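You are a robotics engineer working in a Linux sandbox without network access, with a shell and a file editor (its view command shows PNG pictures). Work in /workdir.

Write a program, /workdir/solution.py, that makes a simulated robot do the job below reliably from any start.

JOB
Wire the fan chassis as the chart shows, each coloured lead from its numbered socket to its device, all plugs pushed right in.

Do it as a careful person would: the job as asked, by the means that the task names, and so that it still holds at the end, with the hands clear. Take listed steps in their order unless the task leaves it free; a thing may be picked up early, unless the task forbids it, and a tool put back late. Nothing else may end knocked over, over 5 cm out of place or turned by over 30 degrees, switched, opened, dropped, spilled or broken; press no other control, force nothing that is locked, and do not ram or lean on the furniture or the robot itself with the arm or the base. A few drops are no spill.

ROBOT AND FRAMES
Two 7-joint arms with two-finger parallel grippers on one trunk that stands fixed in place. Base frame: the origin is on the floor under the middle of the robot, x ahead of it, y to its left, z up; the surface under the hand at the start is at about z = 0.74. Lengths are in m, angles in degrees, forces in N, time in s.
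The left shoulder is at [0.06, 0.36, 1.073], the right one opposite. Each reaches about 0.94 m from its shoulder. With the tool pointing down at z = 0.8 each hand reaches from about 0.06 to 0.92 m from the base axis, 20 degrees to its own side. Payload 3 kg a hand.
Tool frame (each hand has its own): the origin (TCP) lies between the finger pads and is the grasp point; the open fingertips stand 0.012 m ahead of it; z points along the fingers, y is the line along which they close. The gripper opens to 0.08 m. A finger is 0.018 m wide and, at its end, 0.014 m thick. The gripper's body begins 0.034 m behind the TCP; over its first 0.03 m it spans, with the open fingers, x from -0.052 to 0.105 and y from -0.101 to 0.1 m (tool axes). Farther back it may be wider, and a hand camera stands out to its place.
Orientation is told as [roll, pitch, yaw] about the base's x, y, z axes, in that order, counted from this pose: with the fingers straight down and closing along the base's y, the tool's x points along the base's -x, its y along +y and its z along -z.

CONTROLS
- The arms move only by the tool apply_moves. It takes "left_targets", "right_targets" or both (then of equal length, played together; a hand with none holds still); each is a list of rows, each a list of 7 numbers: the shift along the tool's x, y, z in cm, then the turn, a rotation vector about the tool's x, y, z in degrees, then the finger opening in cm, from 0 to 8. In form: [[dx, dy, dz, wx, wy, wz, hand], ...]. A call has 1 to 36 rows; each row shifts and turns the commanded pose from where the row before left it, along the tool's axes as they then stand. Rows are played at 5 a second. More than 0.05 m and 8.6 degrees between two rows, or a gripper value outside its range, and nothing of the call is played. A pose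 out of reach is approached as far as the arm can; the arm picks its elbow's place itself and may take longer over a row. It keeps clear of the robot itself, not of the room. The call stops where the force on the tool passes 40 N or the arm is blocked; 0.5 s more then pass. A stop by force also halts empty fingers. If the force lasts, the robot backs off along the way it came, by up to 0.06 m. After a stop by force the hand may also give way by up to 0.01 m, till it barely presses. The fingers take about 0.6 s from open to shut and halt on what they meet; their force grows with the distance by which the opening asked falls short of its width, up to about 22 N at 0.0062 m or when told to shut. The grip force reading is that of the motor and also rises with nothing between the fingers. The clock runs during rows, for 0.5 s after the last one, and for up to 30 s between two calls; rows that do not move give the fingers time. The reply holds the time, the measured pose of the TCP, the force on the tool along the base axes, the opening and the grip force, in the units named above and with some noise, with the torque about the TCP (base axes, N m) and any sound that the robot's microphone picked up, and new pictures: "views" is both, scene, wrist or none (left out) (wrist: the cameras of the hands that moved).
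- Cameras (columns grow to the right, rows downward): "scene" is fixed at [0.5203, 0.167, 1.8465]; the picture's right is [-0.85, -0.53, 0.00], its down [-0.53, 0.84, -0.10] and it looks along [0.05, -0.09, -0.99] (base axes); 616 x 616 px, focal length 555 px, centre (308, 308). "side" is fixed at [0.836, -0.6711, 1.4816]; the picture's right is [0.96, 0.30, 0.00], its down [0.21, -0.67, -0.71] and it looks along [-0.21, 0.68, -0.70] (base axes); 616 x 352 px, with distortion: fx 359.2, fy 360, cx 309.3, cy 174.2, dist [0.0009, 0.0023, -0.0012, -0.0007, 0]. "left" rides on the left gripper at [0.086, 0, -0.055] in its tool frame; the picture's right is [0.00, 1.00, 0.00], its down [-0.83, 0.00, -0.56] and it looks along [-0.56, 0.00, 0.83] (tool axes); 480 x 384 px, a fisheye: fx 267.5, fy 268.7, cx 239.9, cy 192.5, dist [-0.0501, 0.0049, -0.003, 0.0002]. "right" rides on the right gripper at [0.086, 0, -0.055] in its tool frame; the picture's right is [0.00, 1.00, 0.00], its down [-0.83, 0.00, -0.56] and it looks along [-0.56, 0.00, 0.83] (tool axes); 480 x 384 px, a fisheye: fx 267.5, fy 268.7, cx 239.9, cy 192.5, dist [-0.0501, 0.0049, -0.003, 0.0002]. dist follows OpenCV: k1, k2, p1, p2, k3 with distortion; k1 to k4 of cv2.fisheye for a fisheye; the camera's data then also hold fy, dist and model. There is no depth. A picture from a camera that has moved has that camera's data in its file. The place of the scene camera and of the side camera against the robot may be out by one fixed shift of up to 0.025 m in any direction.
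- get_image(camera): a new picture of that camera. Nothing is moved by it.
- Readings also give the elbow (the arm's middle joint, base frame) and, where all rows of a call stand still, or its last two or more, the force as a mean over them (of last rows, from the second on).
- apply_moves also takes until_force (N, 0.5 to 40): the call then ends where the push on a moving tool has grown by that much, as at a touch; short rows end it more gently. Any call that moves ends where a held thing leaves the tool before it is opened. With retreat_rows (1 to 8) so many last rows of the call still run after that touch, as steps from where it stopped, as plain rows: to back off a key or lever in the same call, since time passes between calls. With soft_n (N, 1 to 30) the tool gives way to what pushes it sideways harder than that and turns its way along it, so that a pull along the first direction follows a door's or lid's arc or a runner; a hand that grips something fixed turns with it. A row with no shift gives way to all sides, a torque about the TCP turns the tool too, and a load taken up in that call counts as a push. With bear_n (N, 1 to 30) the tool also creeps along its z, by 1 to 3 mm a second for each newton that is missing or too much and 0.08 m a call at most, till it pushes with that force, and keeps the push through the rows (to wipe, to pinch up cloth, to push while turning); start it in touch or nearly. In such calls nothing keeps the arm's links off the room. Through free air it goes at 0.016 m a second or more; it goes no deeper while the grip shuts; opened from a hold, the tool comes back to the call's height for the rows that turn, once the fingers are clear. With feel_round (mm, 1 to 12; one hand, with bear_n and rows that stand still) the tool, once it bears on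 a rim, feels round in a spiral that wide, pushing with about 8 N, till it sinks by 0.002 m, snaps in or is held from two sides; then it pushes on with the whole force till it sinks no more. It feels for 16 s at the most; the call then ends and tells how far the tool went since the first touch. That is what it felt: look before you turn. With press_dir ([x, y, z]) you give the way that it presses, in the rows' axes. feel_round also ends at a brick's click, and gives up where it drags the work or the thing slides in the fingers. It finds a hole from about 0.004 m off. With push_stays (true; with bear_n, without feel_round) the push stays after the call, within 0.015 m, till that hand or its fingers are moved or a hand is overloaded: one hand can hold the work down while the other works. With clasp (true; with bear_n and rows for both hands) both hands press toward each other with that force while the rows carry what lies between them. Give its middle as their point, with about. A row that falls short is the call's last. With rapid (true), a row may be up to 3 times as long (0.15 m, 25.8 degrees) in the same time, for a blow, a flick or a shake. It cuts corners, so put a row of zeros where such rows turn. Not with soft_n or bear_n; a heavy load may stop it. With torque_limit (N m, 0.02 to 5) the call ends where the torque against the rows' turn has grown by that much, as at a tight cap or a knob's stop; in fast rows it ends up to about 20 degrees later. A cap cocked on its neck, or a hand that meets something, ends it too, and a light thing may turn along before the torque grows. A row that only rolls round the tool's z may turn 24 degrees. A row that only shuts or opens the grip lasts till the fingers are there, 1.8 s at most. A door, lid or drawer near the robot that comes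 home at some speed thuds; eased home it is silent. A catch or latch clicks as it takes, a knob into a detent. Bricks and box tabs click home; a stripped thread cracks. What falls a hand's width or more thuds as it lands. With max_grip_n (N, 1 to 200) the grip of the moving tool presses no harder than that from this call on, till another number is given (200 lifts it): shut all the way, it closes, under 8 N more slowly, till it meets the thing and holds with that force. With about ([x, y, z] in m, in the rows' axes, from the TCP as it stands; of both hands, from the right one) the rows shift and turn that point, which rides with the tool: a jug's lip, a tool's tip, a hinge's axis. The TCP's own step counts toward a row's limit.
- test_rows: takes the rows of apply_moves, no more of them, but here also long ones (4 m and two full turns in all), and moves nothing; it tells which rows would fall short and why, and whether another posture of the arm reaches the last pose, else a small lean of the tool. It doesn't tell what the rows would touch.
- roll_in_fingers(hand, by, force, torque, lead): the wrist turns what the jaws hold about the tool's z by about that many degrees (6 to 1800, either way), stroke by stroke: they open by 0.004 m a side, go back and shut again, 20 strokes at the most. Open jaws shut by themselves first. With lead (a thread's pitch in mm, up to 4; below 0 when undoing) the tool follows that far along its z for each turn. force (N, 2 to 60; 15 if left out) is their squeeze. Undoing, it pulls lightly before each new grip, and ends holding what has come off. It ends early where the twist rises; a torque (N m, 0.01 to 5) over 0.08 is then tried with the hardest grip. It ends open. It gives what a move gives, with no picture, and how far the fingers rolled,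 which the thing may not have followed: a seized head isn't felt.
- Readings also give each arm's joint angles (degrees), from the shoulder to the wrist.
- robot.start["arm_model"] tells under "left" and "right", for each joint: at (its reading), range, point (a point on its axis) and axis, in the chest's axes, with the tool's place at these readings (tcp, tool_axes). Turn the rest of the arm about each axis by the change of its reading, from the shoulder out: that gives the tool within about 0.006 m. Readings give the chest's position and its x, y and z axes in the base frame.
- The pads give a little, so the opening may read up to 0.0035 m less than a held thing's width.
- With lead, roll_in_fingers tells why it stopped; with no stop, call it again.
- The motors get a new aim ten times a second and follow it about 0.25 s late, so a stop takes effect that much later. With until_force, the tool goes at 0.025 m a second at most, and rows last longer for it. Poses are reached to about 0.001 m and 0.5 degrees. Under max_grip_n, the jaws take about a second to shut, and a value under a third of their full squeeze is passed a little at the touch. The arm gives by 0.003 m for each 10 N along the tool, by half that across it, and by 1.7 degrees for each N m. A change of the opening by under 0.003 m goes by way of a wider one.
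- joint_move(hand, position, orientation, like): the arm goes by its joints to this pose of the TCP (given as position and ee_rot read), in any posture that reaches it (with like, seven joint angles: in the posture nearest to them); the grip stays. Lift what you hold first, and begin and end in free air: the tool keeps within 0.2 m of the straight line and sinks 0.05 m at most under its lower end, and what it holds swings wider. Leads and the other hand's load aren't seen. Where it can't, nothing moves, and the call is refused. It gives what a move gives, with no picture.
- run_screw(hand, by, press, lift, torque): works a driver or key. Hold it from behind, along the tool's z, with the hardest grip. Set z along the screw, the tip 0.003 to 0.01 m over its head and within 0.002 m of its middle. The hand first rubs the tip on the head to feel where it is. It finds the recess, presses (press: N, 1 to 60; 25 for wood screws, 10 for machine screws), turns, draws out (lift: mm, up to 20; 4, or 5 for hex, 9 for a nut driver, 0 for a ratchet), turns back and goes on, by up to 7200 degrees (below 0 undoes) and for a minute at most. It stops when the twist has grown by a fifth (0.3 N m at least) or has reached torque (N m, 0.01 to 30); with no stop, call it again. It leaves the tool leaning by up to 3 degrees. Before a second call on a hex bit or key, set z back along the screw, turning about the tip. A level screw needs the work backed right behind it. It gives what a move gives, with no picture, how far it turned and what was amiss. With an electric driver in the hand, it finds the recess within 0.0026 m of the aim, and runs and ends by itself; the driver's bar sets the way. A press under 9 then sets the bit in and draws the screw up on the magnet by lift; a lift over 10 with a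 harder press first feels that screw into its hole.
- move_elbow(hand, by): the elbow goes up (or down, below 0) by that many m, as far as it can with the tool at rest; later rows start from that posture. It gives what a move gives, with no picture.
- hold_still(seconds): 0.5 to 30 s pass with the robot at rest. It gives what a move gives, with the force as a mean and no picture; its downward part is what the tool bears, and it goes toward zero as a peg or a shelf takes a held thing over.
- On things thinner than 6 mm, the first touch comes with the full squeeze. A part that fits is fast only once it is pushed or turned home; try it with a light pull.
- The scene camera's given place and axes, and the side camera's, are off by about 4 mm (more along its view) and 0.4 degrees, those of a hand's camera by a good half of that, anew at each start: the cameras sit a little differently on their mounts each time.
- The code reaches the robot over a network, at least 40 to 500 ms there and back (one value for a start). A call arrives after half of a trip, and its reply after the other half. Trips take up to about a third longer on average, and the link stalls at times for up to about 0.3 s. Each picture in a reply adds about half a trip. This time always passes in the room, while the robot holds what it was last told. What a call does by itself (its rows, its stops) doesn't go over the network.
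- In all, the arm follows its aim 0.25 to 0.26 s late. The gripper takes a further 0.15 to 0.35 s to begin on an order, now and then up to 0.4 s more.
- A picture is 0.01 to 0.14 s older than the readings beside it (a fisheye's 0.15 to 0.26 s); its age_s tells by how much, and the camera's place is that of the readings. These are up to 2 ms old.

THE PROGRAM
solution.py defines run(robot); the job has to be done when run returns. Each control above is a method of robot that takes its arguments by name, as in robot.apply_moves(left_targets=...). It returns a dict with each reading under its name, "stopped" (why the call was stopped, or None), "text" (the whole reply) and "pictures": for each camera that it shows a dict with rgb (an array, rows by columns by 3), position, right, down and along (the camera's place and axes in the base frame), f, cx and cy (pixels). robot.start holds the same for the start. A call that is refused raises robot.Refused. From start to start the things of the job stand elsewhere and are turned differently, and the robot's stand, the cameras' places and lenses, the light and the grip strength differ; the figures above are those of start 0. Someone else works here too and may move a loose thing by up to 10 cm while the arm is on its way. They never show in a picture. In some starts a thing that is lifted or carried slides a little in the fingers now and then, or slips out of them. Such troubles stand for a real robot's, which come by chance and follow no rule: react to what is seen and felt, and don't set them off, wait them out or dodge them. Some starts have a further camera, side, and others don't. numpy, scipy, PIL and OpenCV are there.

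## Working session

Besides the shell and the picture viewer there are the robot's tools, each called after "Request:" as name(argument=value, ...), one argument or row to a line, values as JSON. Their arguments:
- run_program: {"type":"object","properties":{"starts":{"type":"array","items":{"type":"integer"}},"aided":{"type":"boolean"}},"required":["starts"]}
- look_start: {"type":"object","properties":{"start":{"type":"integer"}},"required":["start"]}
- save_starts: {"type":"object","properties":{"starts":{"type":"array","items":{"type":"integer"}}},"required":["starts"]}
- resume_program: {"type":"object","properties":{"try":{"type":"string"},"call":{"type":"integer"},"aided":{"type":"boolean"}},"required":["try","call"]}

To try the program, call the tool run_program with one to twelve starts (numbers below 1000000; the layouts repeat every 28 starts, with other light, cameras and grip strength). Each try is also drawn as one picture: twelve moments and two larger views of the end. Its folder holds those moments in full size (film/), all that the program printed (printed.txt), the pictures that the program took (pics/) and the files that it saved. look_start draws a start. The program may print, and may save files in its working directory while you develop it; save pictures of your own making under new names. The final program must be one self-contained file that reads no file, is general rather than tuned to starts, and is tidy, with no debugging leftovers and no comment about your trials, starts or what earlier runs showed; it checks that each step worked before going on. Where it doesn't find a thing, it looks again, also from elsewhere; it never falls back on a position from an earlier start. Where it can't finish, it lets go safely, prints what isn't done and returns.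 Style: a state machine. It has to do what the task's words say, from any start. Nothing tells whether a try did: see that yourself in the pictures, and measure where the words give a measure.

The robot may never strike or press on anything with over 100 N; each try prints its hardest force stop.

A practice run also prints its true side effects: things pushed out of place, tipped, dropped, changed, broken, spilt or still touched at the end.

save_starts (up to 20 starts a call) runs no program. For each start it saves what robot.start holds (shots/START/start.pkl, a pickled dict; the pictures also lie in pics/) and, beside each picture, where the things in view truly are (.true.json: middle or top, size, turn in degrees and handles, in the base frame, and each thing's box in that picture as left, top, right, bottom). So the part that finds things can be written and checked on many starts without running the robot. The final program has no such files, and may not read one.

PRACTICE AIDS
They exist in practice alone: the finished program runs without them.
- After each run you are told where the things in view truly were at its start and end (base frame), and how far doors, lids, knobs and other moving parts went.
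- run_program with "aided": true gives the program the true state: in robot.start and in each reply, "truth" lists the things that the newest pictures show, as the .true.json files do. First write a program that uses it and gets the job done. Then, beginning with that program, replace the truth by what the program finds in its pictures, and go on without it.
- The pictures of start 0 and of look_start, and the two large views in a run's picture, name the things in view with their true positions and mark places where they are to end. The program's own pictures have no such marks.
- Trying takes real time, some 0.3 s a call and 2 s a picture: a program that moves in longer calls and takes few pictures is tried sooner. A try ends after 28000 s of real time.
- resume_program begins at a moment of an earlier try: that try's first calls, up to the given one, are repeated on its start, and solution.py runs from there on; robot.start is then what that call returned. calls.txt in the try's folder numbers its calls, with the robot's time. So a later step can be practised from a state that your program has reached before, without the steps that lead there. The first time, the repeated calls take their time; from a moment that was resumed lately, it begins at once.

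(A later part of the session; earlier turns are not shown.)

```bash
        return not errand.out_of_the_way and (self.bench.begun(errand.plug.colour) or self.off_lane(
            errand, errand.plug.pose[:3, 3], self.bench.other_end(errand.plug)) < 0)

    def can_insert(self, errand, arm, plug, holding, spare=0.0):
        """Whether an arm that holds the plug this way can bring it from where it is right into its socket."""
        seated, before = (self.bench.in_socket(errand.socket, out) for out in (0, STAND_OFF))
        return (holding[0, 0] < 0 and lean(holding) < MAX_LEAN
                and arm.reaches(seated @ holding, spare) and arm.reaches(before @ holding)
                and self.turns_freely(errand, arm, plug, seated, holding)
                and self.bench.clearance(seated @ holding, 0.020, errand.plug) > spare / 4)

    def insertion_cost(self, errand, arm, plug, holding):
        """An arm near its full stretch can't make up for a plug that pivots in the fingers."""
        if not self.can_insert(errand, arm, plug, holding, 0.006):
            return np.inf
        stretch, _ = arm.posture(self.bench.in_socket(errand.socket) @ holding)
        return min(2 * ramp(stretch, 0.675, 0.705) + self.failed_pushes[errand.socket, arm], 2.2)

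    def onward_cost(self, errand, plug):
        """What it costs at best to take a plug from the bench into its socket."""
        return min([REGRASP_COST] + [grasp.cost + self.insertion_cost(errand, arm, plug, grasp.holding)
                                     for arm in self.arms.both for grasp in PLAIN_GRASPS
                                     if arm.reaches(plug @ grasp.on_plug, 0.02)])

    def tried_before(self, errand):
        """Earlier errands after which this plug still lay in the same place."""
        return [old for old in self.tried
                if old.plug.colour == errand.plug.colour and apart(old.plug.pose, errand.plug.pose) < 0.015]

    def with_grasp(self, errand, laying_costs):
        """The errand with its cheapest arm and grasp; its cost is infinite if there is none.

        `laying_costs` names the arms to consider, and what it costs if one has to lay the lead down again.
        """
        bench, plug, best = self.bench, level(errand.plug.pose), replace(errand, cost=np.inf)
        failed = [old.grasp for old in self.tried_before(errand) if old.grasp]
        buried, ready = 10 * bench.cover(plug, errand.other_colours), self.is_ready(errand)
        for grasp in GRASPS:
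            cost = buried + grasp.cost + sum(1 + (grasp.skew == old.skew) + (grasp.back == old.back) for old in failed)
            tool = plug @ grasp.on_plug
            arms = [arm for arm, laying in laying_costs.items()
                    if cost + (0 if ready else REGRASP_COST + laying) < best.cost and arm.reaches(tool, 0.003)]
            if not arms or bench.clearance(tool, grasp.opening, errand.plug) < MARGIN:
                continue
            cost += (3 if grasp.high else 8) * bench.clutter_under(tool, grasp.opening, errand.other_colours)
            for arm in arms:
                onward = REGRASP_COST + laying_costs[arm]
                if ready:
                    onward = min(onward, self.insertion_cost(errand, arm, tool @ inverse(grasp.holding), grasp.holding))
                total = cost + onward + 0.3 * ramp(arm.posture(tool)[0], 0.45, 0.7)
                if total < best.cost:
                    best = replace(errand, cost=total, arm=arm, tool=tool, grasp=grasp)
        return best

''')
sub('60','''            cost = (3.5 + 15 * back''','''            cost = (9 + 15 * back''')
sub('60','''50 * bench.overhang(goal[:3, 3])''','''5 * ramp(goal[0, 3] - bench.edge, 0.05, 0)''')
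between('60','    def errands(self, plug):','    def reseating','''    def in_the_way(self, colour):
        """The loose leads that have to be moved before one can be wired, with those that lie across them."""
        bench = self.bench
        movable = {other for other in bench.courses if not bench.begun(other)
                   and sum(self.moves[other, arm] for arm in self.arms.both) < MAX_MOVES}
        found = {other for other in movable - {colour} if bench.intrusion(bench.courses[other], colour).max() > 0}
        while more := movable & {top for other in found | {colour} for top in bench.on_top_of(other)} - found:
            found |= more
        return found

    def next_errand(self):
        """The best thing to do toward wiring the next lead, or None."""
        bench, best, best_cost = self.bench, None, np.inf
        if not self.waiting or self.waiting[0] not in bench.courses:
            return None
        in_the_way = self.in_the_way(self.waiting[0])
        drawbacks = {(colour, True): 15 * sum(bench.on_top_of(colour).values()) for colour in in_the_way}
        drawbacks[self.waiting[0], False] = 40 * bool(in_the_way)
        for (colour, aside), drawback in sorted(drawbacks.items(), key=lambda item: item[::-1]):
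            if drawback + REGRASP_COST > best_cost:
                break
            errands = [Errand(plug, bench.free_sockets(colour)[0], aside) for plug in bench.loose if plug.colour == colour]
            laying_costs = {arm: 0 if bench.begun(colour) else self.moves[colour, arm]
                            + min(self.laying_place(errands[0], arm, PLAIN_GRASPS[0].holding)[0], 8)
                            for arm in self.arms.both}
            for errand in errands:
                doubt = 5 * ramp(errand.plug.score, 1.6, 0.4)
                option = self.with_grasp(errand, laying_costs)
                if option.cost > RAKING_COST + min(laying_costs.values()):
                    stroke = self.with_stroke(errand)
                    stroke.cost += RAKING_COST + min(laying_costs.values())
                    option = min(option, stroke, key=lambda each: each.cost)
                if drawback + doubt + option.cost < best_cost:
                    best, best_cost = option, drawback + doubt + option.cost
        return best

''')
sub('60','cost = (9 + 15 * back','cost = (15 * back')
sub('60','REGRASP_COST = 3.0','REGRASP_COST, RAKING_COST = 3.0, 7.0')
sub('60','PLAIN_GRASPS = [Grasp(pitch) for pitch in (8, 15, 22, 28)]','PLAIN_GRASPS = [Grasp(pitch, back=0.002) for pitch in (8, 15)]')
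s=open('/workdir/src/60_plan.py').read()
s=s[:s.index('    def resting_place')]+'''    def hoisting_way(self, errand, plug):
        """The tool's way up and back over the cable, which peels the lead off the bench."""
        back = (self.bench.other_end(errand.plug) - plug[:3, 3]) * (1, 1, 0)
        back /= max(np.linalg.norm(back), LEAD_SPAN)
        return [errand.arm.shifted(errand.arm.tool, behind * back + (0, 0, level(plug)[2, 3] + height - plug[2, 3]))
                for behind, height in HOISTING_WAY]

    def laying_place(self, errand, arm, holding):
        """The cost and the pose of the best place for a hoisted plug, its lead straight behind it.

        That is in the lane before its socket if its turn has come, else clear of the leads that go before it.
        The arm on the far side from the lead's device only hands the lead over to the other one.
        """
        bench, colour = self.bench, errand.plug.colour
        options = grid(np.arange(-0.12, 0.3, 0.015), np.arange(-0.75, 0.751, 0.025), np.arange(-180, 180, 10))
        along = np.linspace(0.02, -LEAD_SPAN - 0.02, 19)
        lines = (1j * options[:, 1:2] - options[:, :1]) + along * np.exp(1j * np.radians(options[:, 2:]))
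        lines = transform(bench.chassis, np.dstack([lines.real, lines.imag, np.zeros(lines.shape)]))
        room, elbow_room = (image[bench.map.cells(lines)] for image in bench.map.room(bench.courses[colour]))
        costs = (5 * ramp(room.min(1), 0.04, 0.005) + 3 * ramp(room[:, :3], 0.05, 0).mean(1)
                 + 3 * ramp(room, 0.06, 0).mean(1) + 20 * ramp(elbow_room.min(1), 0.05, 0)
                 + 8 * ramp(elbow_room[:, 1], 0.115, 0.07) + 0.5 * ramp(elbow_room[:, -2], 0.115, 0.07)
                 + 30 * ramp(lines[..., 0].min(1) - bench.edge, 0.07, 0) ** 3)
        lane = bench.lying(LANE, SOCKETS[errand.socket], 90 * errand.side)
        costs += np.linalg.norm((lines[:, 9] - transform(lane, (along[9], 0, 0)))[:, :2], axis=1)
        in_lane = (self.off_lane(errand, lines[:, 1], lines[:, -2]) < -0.012) & (not errand.out_of_the_way)
        costs += np.where(in_lane, 0.02 * np.abs(options[:, 2] - 90 * errand.side), 0 if errand.out_of_the_way else 6)
        own_arm = next(each for each in self.arms.both if each.sign != errand.side)
        if arm is not own_arm:
            costs += 1.5 * errand.out_of_the_way
        else:
            for earlier in self.waiting[:self.waiting.index(colour)]:
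                costs += 8 * ramp(bench.intrusion(lines, earlier).max(1), -0.04, 0)
        best_cost, best = np.inf, None
        for index in np.argsort(costs)[:4000]:
            cost, spot = costs[index], bench.lying(*options[index])
            if cost >= best_cost:
                break
            if not self.can_lay(errand, arm, spot, holding):
                continue
            if in_lane[index]:
                cost += min(self.insertion_cost(errand, arm, spot, holding), 0.7 + self.onward_cost(errand, spot))
            elif not any(all(own_arm.reaches(end @ pose(yaw=turn) @ PLAIN_GRASPS[0].on_plug, 0.025) for turn in (-15, 15))
                         for end in (spot, spot @ pose((-LEAD_SPAN, 0, 0), 180))):
                cost += 5
            if cost < best_cost:
                best_cost, best = cost, spot
        return best_cost, best

    def can_lay(self, errand, arm, spot, holding):
        first, last = (spot @ pose((-behind, 0, height)) @ holding for behind, height in (LAYING_WAY[0], (0, 0)))
        return (arm.reaches(first, 0.005) and arm.reaches(last, 0.005)
                and abs(arm.coordinates(first)[3] - arm.coordinates(last)[3]) < 90
                and self.bench.clearance(last, SPRING_OPENING, errand.plug) > 0.006)

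    def resting_place(self, errand, plug, holding):
        """Where to lay a plug that can't be pushed in as it is held, so that it can be taken better."""
        arm, bench, best, best_cost = errand.arm, self.bench, level(errand.plug.pose), np.inf
        for swing, distance, aside in grid((85, 55, 115), np.arange(0.12, 0.25, 0.02), np.arange(-0.2, 0.21, 0.025)):
            spot = bench.lying(distance, SOCKETS[errand.socket] + aside * errand.side, swing * errand.side)
            cost = 0.02 * abs(swing - 85) + 30 * ramp(spot[0, 3] - bench.edge, 0.07, 0) ** 3
            if bench.begun(errand.plug.colour):
                slack = LEAD_SPAN - 0.04 - apart(spot, bench.in_socket(errand.partner))
                cost += 10 * slack if slack > 0 else np.inf
            else:
                cost += 20 * abs(aside - 0.025) + 10 * abs(distance - LANE)
            if (cost < best_cost and arm.reaches(spot @ holding, 0.005)
                    and self.turns_freely(errand, arm, plug, spot, holding)
                    and bench.clearance(spot @ holding, SPRING_OPENING, errand.plug) > 0.006):
                cost += (10 * bench.clutter(transform(spot, AROUND_PLUG), errand.other_colours)
                         + 0.7 * sum(self.onward_cost(errand, spot @ pose(yaw=spring)) for spring in (-15, 15)))
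                if cost < best_cost:
                    best, best_cost = spot, cost
        return best

    def route(self, errand, plug, goal):
        """The way of a carried plug whose cable trails on the bench, from above where it is to above the goal."""
        bench, side, swing = self.bench, errand.side, self.swing(errand, plug)
        (x, y), goal_y = bench.local(plug)[:2, 3], bench.local(goal)[1, 3]
        way = [plug] + [bench.lying(0.09, y, swing)] * int(-x < 0.06)
        if bench.begun(errand.plug.colour):
            if abs(swing) > 165:
                way.append(bench.lying(0.2, SOCKETS[errand.partner] + 0.12 * side, 125 * side))
        elif side * (goal_y - y) > 0.05:
            way.append(bench.lying(LANE, goal_y - 0.03 * side, 80 * side))
        return [raised(frame, level(frame)[2, 3] + HOVER - frame[2, 3]) for frame in (*way, goal)]


'''
open('/workdir/src/60_plan.py','w').write(s)
EOF
python3 tmp/e9.py && cat > tmp/e10.py <<'EOF'
from ed import *
sub('70','TOUCH_FORCE, TEST_PULL, PUSH_FORCE, HARD_PUSH = 4, 5, 14, 19','TOUCH_FORCE, PUSH_FORCE, HARD_PUSH = 4, 14, 19')
sub('70','MAX_ROUNDS, MAX_SETBACKS = 45, 30','MAX_ROUNDS, MAX_SETBACKS, MAX_REGRIPS = 60, 30, 3')
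sub('70','VIEWPOINTS = ((0.21, 0.22, 0.25), (0.24, 0.38, 0.26), (0.16, 0.15, 0.20), (0.30, 0.24, 0.28))','''INNER_VIEWPOINT, OUTER_VIEWPOINT = (0.21, 0.20, 0.25), (0.20, 0.52, 0.26)
FURTHER_VIEWPOINTS = ((0.16, 0.15, 0.20), (0.30, 0.30, 0.28), (0.12, 0.40, 0.24))''')
sub('70','''    CARRY = auto()
''','''    HOIST = auto()
    CARRY = auto()
''')
sub('70','''    LAY_DOWN = auto()
''','''    PUT_BACK = auto()
    LAY_DOWN = auto()
''')
sub('70','''        self.standing_out = {}
        self.rounds''','''        self.standing_out = {}
        self.regrips = Counter()
        self.rounds''')
sub('70','''        if state in (State.TAKE, State.CARRY, State.AIM) and self.arm.opening == SHUT and self.arm.width > EMPTY_BELOW:
            return State.LAY_DOWN
''','''        if self.errand and self.arm.opening == SHUT and self.arm.width > EMPTY_BELOW:
            if state in (State.CARRY, State.AIM):
                return State.PUT_BACK
            if state in (State.TAKE, State.HOIST, State.PUT_BACK):
                return State.LAY_DOWN
''')
sub('70','''    def move_plug(self, *frames, **options):
        reply = self.arms.move({self.arm: [frame @ self.holding for frame in frames]}, **options)
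''','''    @property
    def still_out(self):
        """How far the plug in the fingers is from being right in."""
        return SEATED - self.bench.local(self.held)[0, 3]

    @property
    def held_square(self):
        return SQUARE_WIDTH[0] < self.arm.width < SQUARE_WIDTH[1]

    def move_plug(self, *frames, **options):
        return self.move_hand([frame @ self.holding for frame in frames], **options)

    def move_hand(self, way, **options):
        reply = self.arms.move({self.arm: way}, **options)
''')
between('70','    def go_over(','    def holds_well','''    def go_over(self, tool, opening):
        idle = self.arms.other(self.arm)
        ways = self.viewpoints(OUTER_VIEWPOINT)
        self.arm.opening = opening
        self.arms.move({self.arm: [raised(tool, BENCH_Z + 0.14 - tool[2, 3])], idle: ways[idle]})

    def viewpoints(self, viewpoint):
        distance, aside, height = viewpoint
        for arm in self.arms.both:
            arm.opening = WIDE_OPEN
        return {arm: [self.bench.chassis @ tool_pose((-distance, arm.sign * aside, height - SOCKET_HEIGHT), 0, -8)]
                for arm in self.arms.both}

''')
sub('70','not SQUARE_WIDTH[0] < self.arm.width < SQUARE_WIDTH[1]:','not self.held_square:')
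sub('70','        self.share = share\n','')
sub('70','''        return x > -0.011 and z < 0.002 and self.planner.can_insert(self.errand, self.arm, self.held, self.holding)''','''        return x > -0.011 and z < 0.002 and self.planner.can_insert(self.errand, self.arm, self.held, self.holding)''')
between('70','        views = self.arms.look(self.viewpoints(0))','    def rake','''        views = self.arms.look(self.viewpoints(INNER_VIEWPOINT))
        if not self.bench.locate_chassis(views):
            return State.SEARCH
        if self.fruitless_looks:
            views += self.arms.look(self.viewpoints(FURTHER_VIEWPOINTS[self.fruitless_looks % len(FURTHER_VIEWPOINTS)]))
        self.bench.survey(views + self.arms.look(self.viewpoints(OUTER_VIEWPOINT)))
        return State.CHOOSE

    def choose(self):
        """Settle which plug is next, and how it is to be taken. A lead that no look shows has to wait."""
        self.errand, self.aims = self.planner.next_errand(), 0
        if self.errand is None:
            self.fruitless_looks += 1
            leads, looks = divmod(self.fruitless_looks, 1 + len(FURTHER_VIEWPOINTS))
            if looks == 0:
                self.planner.postpone()
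            return State.SURVEY if leads < len(self.planner.waiting) else State.FINISH
        self.fruitless_looks = 0
        return State.APPROACH if self.errand.grasp else State.RAKE

''')
sub('70','errand = self.planner.with_grasp(self.errand, [self.arm])','errand = self.planner.with_grasp(self.errand, {self.arm: 0})')
between('70','        view = arm.view(self.move_plug(raised(self.held, HOVER), step=0.02, look=True))','    def let_go','''        ready = self.planner.is_ready(self.errand)
        reply = self.move_plug(raised(self.held, HOVER), step=0.02, look=ready)
        if ready and self.holds_well(arm.view(reply), 3):
            return State.CARRY
        return State.PUT_BACK if self.bench.begun(self.errand.plug.colour) else State.HOIST

    def hoist(self):
        """Lift the whole lead clear of the bench and lay it out straight elsewhere."""
        errand, arm, planner = self.errand, self.arm, self.planner
        planner.moves[errand.plug.colour, arm] += 1
        _, spot = planner.laying_place(errand, arm, self.holding)
        if spot is None:
            raise Setback(f"there is no room for the {errand.plug.colour} lead")
        way = [spot @ pose((-behind, 0, height)) @ self.holding for behind, height in LAYING_WAY]
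        self.move_hand(planner.hoisting_way(errand, self.held), step=0.025)
        self.move_hand(arm.eased(way[0]), step=0.05)
        ready = not errand.out_of_the_way and planner.off_lane(errand, *transform(spot, grid((0, -LEAD_SPAN), [0], [0]))) < 0
        reply = self.move_hand(way[1:], step=0.03, look=ready)
        if (ready and self.holds_well(arm.view(reply), 3)
                and planner.insertion_cost(errand, arm, spot, self.holding) < 1 + planner.onward_cost(errand, spot)):
            return State.CARRY
        return State.LAY_DOWN

    def carry(self):
        """Bring the plug in front of its socket, the cable trailing behind."""
        before = self.bench.in_socket(self.errand.socket, STAND_OFF)
        self.move_plug(*self.planner.route(self.errand, self.held, before), step=0.025)
        return State.AIM

    def aim(self):
        """Measure the socket and the held plug in one picture; a socket that doesn't show calls for a new survey."""
        socket, failures, self.aims = self.errand.socket, self.planner.failed_pushes, self.aims + 1
        before = raised(self.bench.in_socket(socket, STAND_OFF), 0.0007 * (11 - lean(self.holding)))
        view = self.arm.view(self.move_plug(before, step=0.015, look=True))
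        shift = socket_mark(socket, (0.0072, 0.0052)).find(view, self.bench.chassis, 0.005, likeness=0.7)
        if shift is not None:
            self.bench.chassis = self.bench.chassis @ pose((0, shift[1], 0))
        sure = shift is not None or any(failures[socket, arm] for arm in self.arms.both)
        if self.holds_well(view, 5) and self.aims <= len(AIM_OFFSETS):
            if sure:
                return State.ENTER
            if self.aims == 1:
                return State.AIM
        failures[socket, self.arm] += 1
        return State.PUT_BACK

    def enter(self):
        """Push the plug into the socket; where it stops on the rim, aim again."""
        socket, miss = self.errand.socket, AIM_OFFSETS[self.aims - 1]
        clear, beyond = (raised(self.bench.in_socket(socket, out), miss) for out in (0.015, -0.008))
        self.arms.heard["snap"] = 0
        self.move_plug(clear, step=0.008, rest=1)
        self.move_plug(beyond, step=0.0012, until_force=PUSH_FORCE)
        if self.arms.heard["snap"] or self.still_out < ON_RIM:
            return State.PUSH_HOME
        self.move_plug(self.bench.in_socket(socket, 0.02), step=0.006)
        return State.AIM

    def push_home(self):
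        """Push till the plug is heard to snap in. If it doesn't, grip it anew; if that fails too, draw it out."""
        socket, heard = self.errand.socket, self.arms.heard
        if not heard["snap"]:
            self.move_plug(self.held @ pose((max(self.still_out, 0) + 0.007, 0, 0)), step=0.0012, until_force=HARD_PUSH)
        self.standing_out.pop(socket, None)
        if not heard.pop("snap", 0):
            if socket in self.bench.inserted and self.regrips[socket] < MAX_REGRIPS:
                pops = heard["pop"]
                self.move_plug(self.held @ pose((-0.02, 0, 0)), step=0.002, until_force=PUSH_FORCE)
                heard["pop"] = pops
                if self.still_out > 0.012:
                    del self.bench.inserted[socket]
                    return State.AIM
            self.standing_out[socket] = max(self.still_out, 0.002)
        self.bench.inserted[socket] = Plug(self.errand.plug.colour, self.bench.in_socket(socket), 1.0)
        return State.LET_GO

    def put_back(self):
        """Carry the plug to where it can be taken better, or by the other hand."""
        spot = self.planner.resting_place(self.errand, self.held, self.holding)
        self.move_plug(*self.planner.route(self.errand, self.held, spot), step=0.025)
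        return State.LAY_DOWN

    def lay_down(self):
        """Lower the plug onto the bench. One that lay on its side is rolled, so that it tips flat."""
        arm, spot = self.arm, level(self.held)
        rolled = [frame for frame in (spot @ pose((0, 0, 0.07), roll=roll) for roll in (55, -55))
                  if arm.reaches(frame @ self.holding, 0.02)
                  and self.bench.clearance(frame @ self.holding, SPRING_OPENING, self.errand.plug) > 0]
        if rolled and not self.held_square:
            self.move_plug(raised(spot, 0.09), rolled[self.rounds % len(rolled)], step=0.02)
        else:
            self.move_plug(raised(spot, 0.014), step=0.02)
            self.move_plug(spot, step=0.003, until_force=TOUCH_FORCE)
        if self.bench.clearance(arm.tool, SPRING_OPENING, self.errand.plug) > 0:
            self.arms.grip(arm, SPRING_OPENING)
        return State.LET_GO

''')
between('70','''        all_in = len(self.bench.inserted)''','    def finish','''        if self.worth_pushing:
            return State.REGRIP
        return State.INSPECT if self.arms.heard.pop("pop", 0) or not self.planner.waiting else State.SURVEY

    def inspect(self):
        """Look straight down on the chassis's front: each plug has to be there, and right in."""
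        self.arms.move(self.viewpoints(INNER_VIEWPOINT))
        ways = {}
        for arm in self.arms.both:
            over = self.bench.chassis @ tool_pose((SEATED, 0.135 * arm.sign, 0.19), 180, 25) @ pose(-arm.mount[:3, 3])
            ways[arm] = [pose(arm.tool[:3, 3] - over[:3, 3]) @ over, over]
        views = self.arms.look(ways)
        self.arms.move({arm: [way[0], *self.viewpoints(INNER_VIEWPOINT)[arm]] for arm, way in ways.items()})
        outs = {socket: self.bench.stands_out(socket, views) for socket in self.bench.inserted}
        for socket in [socket for socket, out in outs.items() if out is None]:
            del self.bench.inserted[socket], outs[socket]
        usual = np.median(list(outs.values())) if len(outs) > 3 else 0
        self.standing_out = {socket: out - usual for socket, out in outs.items() if out - usual > 0.003}
        if self.worth_pushing:
            return State.REGRIP
        return State.SURVEY if self.planner.waiting else State.FINISH

    def regrip(self):
        """Take hold of a plug that stands out of its socket."""
        socket = self.worth_pushing[0]
        self.regrips[socket] += 1
        self.errand, self.aims = self.planner.reseating(socket, self.standing_out[socket]), 0
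        arm, tool, self.holding = self.arm, self.errand.tool, self.errand.grasp.holding
        self.go_over(tool, self.errand.grasp.opening)
        self.arms.move({arm: [raised(tool, 0.016)]}, step=0.02)
        self.arms.heard["snap"] = 0
        if self.arms.move({arm: [tool]}, step=0.003, until_force=TOUCH_FORCE)["stopped"]:
            raise Setback("the fingers came down on something")
        self.arms.grip(arm, SHUT)
        if arm.width < EMPTY_BELOW:
            del self.bench.inserted[socket], self.standing_out[socket]
            raise Setback(f"there is no plug in socket {socket}")
        return State.PUSH_HOME

''')
sub('70','''    @property
    def held_square(self):''','''    @property
    def worth_pushing(self):
        return [socket for socket in self.standing_out if self.regrips[socket] < MAX_REGRIPS]

    @property
    def held_square(self):''')
sub('70','max(BENCH_Z + 0.12 - arm.tool[2, 3], 0.01)','max(BENCH_Z + 0.14 - arm.tool[2, 3], 0.01)')
s=open('/workdir/tmp/trace.py').read()
s=s.replace('MAX_ROUNDS=20','''MAX_ROUNDS=26
_N={}
def _spy(o,name):
    f=getattr(o,name) if o else globals()[name]
    def g(*a,**k):
        r=f(*a,**k); _N.setdefault(name,[]).append(r); return r
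    setattr(o,name,g) if o else globals().__setitem__(name,g)
_spy(None,'fit_held_plug'); _spy(Mark,'find'); _spy(Bench,'stands_out'); _spy(Planner,'laying_place')''')
s=s.replace('s.share=-1;','_N.clear();').replace("s.share,","_N.get('fit_held_plug',[(0,-1)])[-1][1],").replace("if s.seen else","if _N['find'][0] is not None else").replace("' '.join('%s:%s'%(k,'None' if v is None else '%.1f'%(1000*v)) for k,v in s.outs.items())","' '.join('None' if v is None else '%.1f'%(1000*v) for v in _N['stands_out'])")
s=s.replace("elif name=='lay_down': m=_loc(s,s.held)","elif name in('lay_down','put_back'): m=_loc(s,s.held)\n                elif name=='hoist': m=_loc(s,s.held)+' c%.1f w%.1f'%(_N['laying_place'][0][0],1000*s.arm.width)")
s=s.replace("+' in %d'%len(s.bench.inserted)","+' in %d '%len(s.bench.inserted)+' '.join('%s>%s:%.1f'%(t,c,w) for c in s.bench.courses for t,w in s.bench.on_top_of(c).items())")
open('/workdir/tmp/trace.py','w').write(s)
EOF
python3 tmp/e10.py && tmp/build.sh tmp/trace.py && cat > tmp/t21.py <<'EOF'
from dv import *
import pickle,time,types
TR=pickle.load(open('tmp/truth.pkl','rb'))
for i in map(int,sys.argv[1:]):
    st=pickle.load(open(f'shots/{i}/start.pkl','rb'))
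    arms=Arms(types.SimpleNamespace(start=st)); b=Bench(); vs=[a.view(st) for a in arms.both]; b.locate_chassis(vs); b.survey(vs)
    b.loose=[Plug(t['name'].split()[0],pose(t['centre'],t['yaw']+90),2) for t in TR[i] if t['name'].endswith('plug')]
    b.courses={c:b.course(c) for c in CHART}; tops={c:b.on_top_of(c) for c in CHART}; loops={}
    b.on_top_of=lambda c:tops[c]
    P=Planner(b,arms); s='%d: '%i; t=time.time(); M=b.map
    def clutter(points,colours):
        return sum(np.mean(KDTree({**loops,**b.courses}[c][:,:2]).query(points[:,:2])[0]<0.003) for c in colours)
    b.clutter=clutter
    loc=lambda f:'%.0f,%.0f,%.0f'%(-100*b.local(f)[0,3],100*b.local(f)[1,3],heading(b.local(f)))
    L=transform(inverse(b.chassis),M.points)
    for r in range(26):
        if not b.loose: break
        m=np.ones(M.points.shape[:2],np.float32)
        for c in {**loops,**b.courses}.values(): m[M.cells(c)]=0
        m=cv2.erode(m,None); m[(L[...,0]>0)&(abs(L[...,1]+0.01)<0.32)|(abs(L[...,1])>0.76)]=0; M.cables['mat']=m
        e=P.next_errand()
        if e is None: s+='STUCK'; break
        col=e.plug.colour; c=('k' if col=='black' else col[0])+e.arm.side[0].upper()
        if tops[col]: c+='!UNDER'
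        if not e.grasp: s+=f'{c}RAKE '; e.plug.pose=pose(e.stroke*0.9)@e.plug.pose; continue
        held=e.tool@inverse(e.grasp.holding); H=e.grasp.holding
        ok=P.is_ready(e) and P.can_insert(e,e.arm,held,H)
        if e.grasp.cost>0.9: c+='g%.1f'%e.grasp.cost
        for d in tops.values(): d.pop(col,None)
        tops[col]={}
        other=[p for p in b.loose if p.colour==col and p is not e.plug]
        if not ok and other:
            P.moves[col,e.arm]+=1; cost,sp=P.laying_place(e,e.arm,H)
            e.plug.pose=sp; other[0].pose=sp@pose((-0.32,0,0),180); b.courses[col]=np.linspace(sp[:3,3],other[0].pose[:3,3],300)
            for o in b.courses:
                if o!=col and KDTree(b.courses[o]).query(b.courses[col])[0].min()<0.005: tops[o][col]=0.6; c+='^'
            ok=P.is_ready(e) and P.insertion_cost(e,e.arm,sp,H)<1+P.onward_cost(e,sp)
            c+='*'+('[%s]'%loc(sp) if not P.is_ready(e) else '')+('c%.0f'%cost if cost>2.5 else '')
        elif not ok: e.plug.pose=P.resting_place(e,held,H); c+='BACK'
        if ok:
            b.loose.remove(e.plug); b.inserted[e.socket]=Plug(col,b.in_socket(e.socket),1); c+='+'; S=level(b.in_socket(e.socket))[:3,3]
            if other:
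                other[0].pose=b.lying(-b.local(other[0].pose)[0,3],SOCKETS[e.socket]-0.25*e.side,-90*e.side); b.courses[col]=np.linspace(S,other[0].pose[:3,3],300)
            else:
                del b.courses[col]; ends=[SOCKETS[n] for n in CHART[col]]; h=np.ptp(ends)/2; a=np.linspace(0,np.pi,300)
                loops[col]=transform(b.chassis,np.c_[-0.03-np.sqrt(2*(0.28/np.pi)**2-h*h)*np.sin(a),np.mean(ends)+h*np.cos(a),0*a-0.036])
        s+=c+' '
    print(s,'n=%d %.0fs'%(r,time.time()-t),flush=True)
EOF
(python3 tmp/t21.py $(seq 0 2 27) & python3 tmp/t21.py $(seq 1 2 27); wait) 2>&1 | sort -n
```

```text
Still running in the background as job /tmp/bash_jobs.1000/087eaee071c0 (pid 4112).
```

```bash
cd /workdir && kill -- -$(cat /tmp/bash_jobs.1000/087eaee071c0/pid); sleep 1; timeout 200 python3 -m cProfile -s cumtime tmp/t21.py 0 2>&1 | cut -c1-250 | head -32
```

```text
0: kR*[27,-62,-150] yRg1.4*[26,-25,80]c3 rL*+ rL+ bL*+ bL+ wR*c4 wL+ wR+ yR* yL+ yR+ kR*+ kR+  n=14 28s
         9189391 function calls (9168710 primitive calls) in 31.856 seconds

   Ordered by: cumulative time

   ncalls  tottime  percall  cumtime  percall filename:lineno(function)
    538/1    0.011    0.000   31.873   31.873 {built-in method builtins.exec}
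        1    0.068    0.068   31.873   31.873 t21.py:1(<module>)
       27    0.829    0.031   25.161    0.932 core.py:1289(laying_place)
       14    0.037    0.003   21.519    1.537 core.py:1248(next_errand)
    44232    3.270    0.000    9.381    0.000 core.py:707(posture)
    20459    0.082    0.000    8.758    0.000 core.py:1331(can_lay)
    37219    0.070    0.000    7.931    0.000 core.py:722(reaches)
   459352    2.307    0.000    4.678    0.000 _linalg.py:2623(norm)
    26179    1.535    0.000    4.020    0.000 core.py:104(box_distance)
   429983    3.848    0.000    3.848    0.000 {method 'reduce' of 'numpy.ufunc' objects}
     2980    0.018    0.000    3.822    0.001 core.py:1172(insertion_cost)
      943    0.024    0.000    3.612    0.004 core.py:1179(onward_cost)
     2987    0.042    0.000    3.431    0.001 core.py:1164(can_insert)
   265647    1.119    0.000    3.376    0.000 core.py:87(unit)
       81    0.864    0.011    3.279    0.040 core.py:1300(<genexpr>)
       48    0.016    0.000    3.065    0.064 core.py:985(intrusion)
       73    0.010    0.000    3.062    0.042 __init__.py:1(<module>)
    81433    1.905    0.000    2.707    0.000 core.py:51(pose)
     3770    0.155    0.000    2.542    0.001 core.py:1002(clearance)
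     5742    0.457    0.000    2.494    0.000 core.py:740(coordinates)
      211    1.515    0.007    2.435    0.012 core.py:861(cells)
    25976    2.325    0.000    2.335    0.000 core.py:66(transform)
       25    0.168    0.007    1.946    0.078 core.py:1190(with_grasp)
    26563    0.027    0.000    1.577    0.000 {method 'max' of 'numpy.ndarray' objects}
    26563    0.014    0.000    1.549    0.000 _methods.py:41(_amax)
    661/1    0.009    0.000    1.432    1.432 <frozen importlib._bootstrap>:1349(_find_and_load)bash: kill: (-4112) - No such process
```

```bash
cat /tmp/bash_jobs.1000/087eaee071c0/stdout | cut -c1-200
```

```text
                                  ~~^~~~~~~~~~~~~~~~~~~~~~
    e.plug.pose=sp; other[0].pose=sp@pose((-0.32,0,0),180); b.courses[col]=np.linspace(sp[:3,3],other[0].pose[:3,3],300)
  File "/workdir/tmp/t21.py", line 34, in <module>
0: kR*[27,-62,-150] yRg1.4*[26,-25,80]c3 rL*+ rL+ bL*+ bL+ wR*c4 wL+ wR+ yR* yL+ yR+ kR*+ kR+  n=14 20s
Traceback (most recent call last):
ValueError: matmul: Input operand 0 does not have enough dimensions (has 0, gufunc core with signature (n?,k),(k,m?)->(n?,m?) requires 1)
1: kR*[-4,-47,-10] yRg1.3*[2,-52,20] rL*c3+ rR+ wR*[14,-10,110] bL*[-2,48,60]c6 bL*c3+ bR+ wR*+ wR+ yR*+ yR+ kR*+ kR+  n=14 17s
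2: yR*[12,-45,160] kRg1.3*[12,-52,160] rL+ rL+ bL*+ bL+ wR*+ wL+ yR*+ yL+ kR*+ kL+  n=12 18s
3: yL!UNDER*[20,-25,-90] kRg1.0*[-12,-47,30] rL+ rL+ bLg2.9*+ bL+ wL+ wL+ yR*+ yL+ kR*+ kR+  n=12 13s
4: wR*[12,-7,80] rL*[14,60,150] kR*[18,-57,-160] yL*[18,-12,-100] yR*[-10,-55,20] rL*+ rL+ bLg1.8*[10,53,80]c6 bL*+ bL+ wR+ wL+ yR*+ yR+ kR*+ kR+  n=16 21s
5: yR*[12,-45,150] kL*[12,-25,-80]c4 kL*[12,-25,-80]c4 kL*[12,-25,-80]c4 kL*[12,-25,-80]c4 kR^*[-12,-45,50]c7 rL+ rL+ bLg1.7*+ bL+ wR+ wL+ yR!UNDER*+ yL+ kR*+ kR+  n=16 28s
6: rL*[-10,43,-50] yR*[-0,-60,-40] kR*[27,-45,130] rL*+ rL+ bL*+ bL+ wR+ wR+ yR*+ yR+ kR*+ kR+  n=13 29s
7: kRg1.7*[3,-45,50] yRg1.8*[27,-65,-130] rL*+ rL+ bLg1.3*c5+ bL+ wR+ wR+ yR*+ yR+ kR*+ kR+  n=12 24s
8: kRg1.0*[19,-57,-160] yRg1.7*[-9,-55,20] rL*+ rL+ bL*c4+ bL+ wR*+ wL+ yR*+ yR+ kR*+ kR+  n=12 16s
10: rL*[10,35,-70] yRg1.1*[-5,-45,50] bR*[19,10,90]c5 kL*[12,3,-80]c7 kL*[12,3,-80]c7 kR^*[16,-45,130]c7 rL*+ rL+ bL*+ bL+ wL+ wL+ kRRAKE kRRAKE kRRAKE kRRAKE kRRAKE kRRAKE kRRAKE kRRAKE kRRAKE kRRAKE
12: yR!UNDERg1.1*[26,-62,-150] kLRAKE kLRAKE kLRAKE kLRAKE kLRAKE kLRAKE kLRAKE kLRAKE kLRAKE kLRAKE kLRAKE kLRAKE kLRAKE kLRAKE kLRAKE kLRAKE kLRAKE kLRAKE kLRAKE kLRAKE kLRAKE kLRAKE kLRAKE kLRAKE k
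14: bR*[19,15,100] yRg1.6*[15,-40,120] bR*[19,15,100] bL*[22,35,-90]c4 kL*[13,-20,-80] kL*[13,-20,-80] kL*[13,-20,-80] kL*[13,-20,-80] kL*[13,-20,-80] rL+ rL+ bL*+ bL+ wR*[-6,-52,-50]c6 wR*[-6,-52,-50
16: wR*[6,-42,-80] kR*[22,-62,-150] bL*[-12,43,-50] yL*[19,-27,-100] yR*[-5,-52,30] rL*c3+ rL+ bL*[13,23,-100]c6 bL*[13,23,-100]c6 bR*[21,-27,-100]c8 bR*[15,5,80]c10 bL*[13,23,-100]c6 bL*[13,23,-100]c
18: kR*[-12,-45,30] yL*[20,-35,-90] rL+ rL+ wR*[14,-25,80] bL* bL+ bL+ wR*+ wL+ yR+ yL+ kR*+ kL+  n=14 11s
20: rL*[16,-10,-100] kR*[24,-40,140] yL*[21,-32,-90] rL*+ rL+ bLg1.3*+ bL+ wR+ wL+ yR+ yR+ kR*+ kR+  n=13 12s
22: kR*[14,-45,130] yL*[15,-32,-90] rL*+ rL+ yR*[-11,-65,-50]c3 bL* bL+ bL+ wR*c4 wL+ wL+ yR*[14,-17,110]c6 yR*[14,-17,110]c6 yR*[14,-17,110]c6 yL*[12,-32,-80]c11 yR*[14,-17,110]c6 yL*[12,-32,-80]c11 
24: kRg1.7*[22,-50,-170] yRg1.7*[-7,-52,10] rL*+ rL+ bL*[18,18,-120]c6 bL*+ bL+ wR+ wL+ yR*+ yR+ kR*+ kR+  n=13 12s
26: yR*[11,-52,160] rL!UNDER*[14,40,90] kL*[17,-7,-110]c6 kL*[17,-7,-110]c5 kR^^*[9,-62,-150]c7 rL+ rL+ kR^^*[9,-62,-150]c3 kR^^*[9,-62,-150]c3 bL!UNDERg1.3*+ bL+ wR*+ wL+ yR!UNDER*+ yL+ kR*+ kL+  n=1
```

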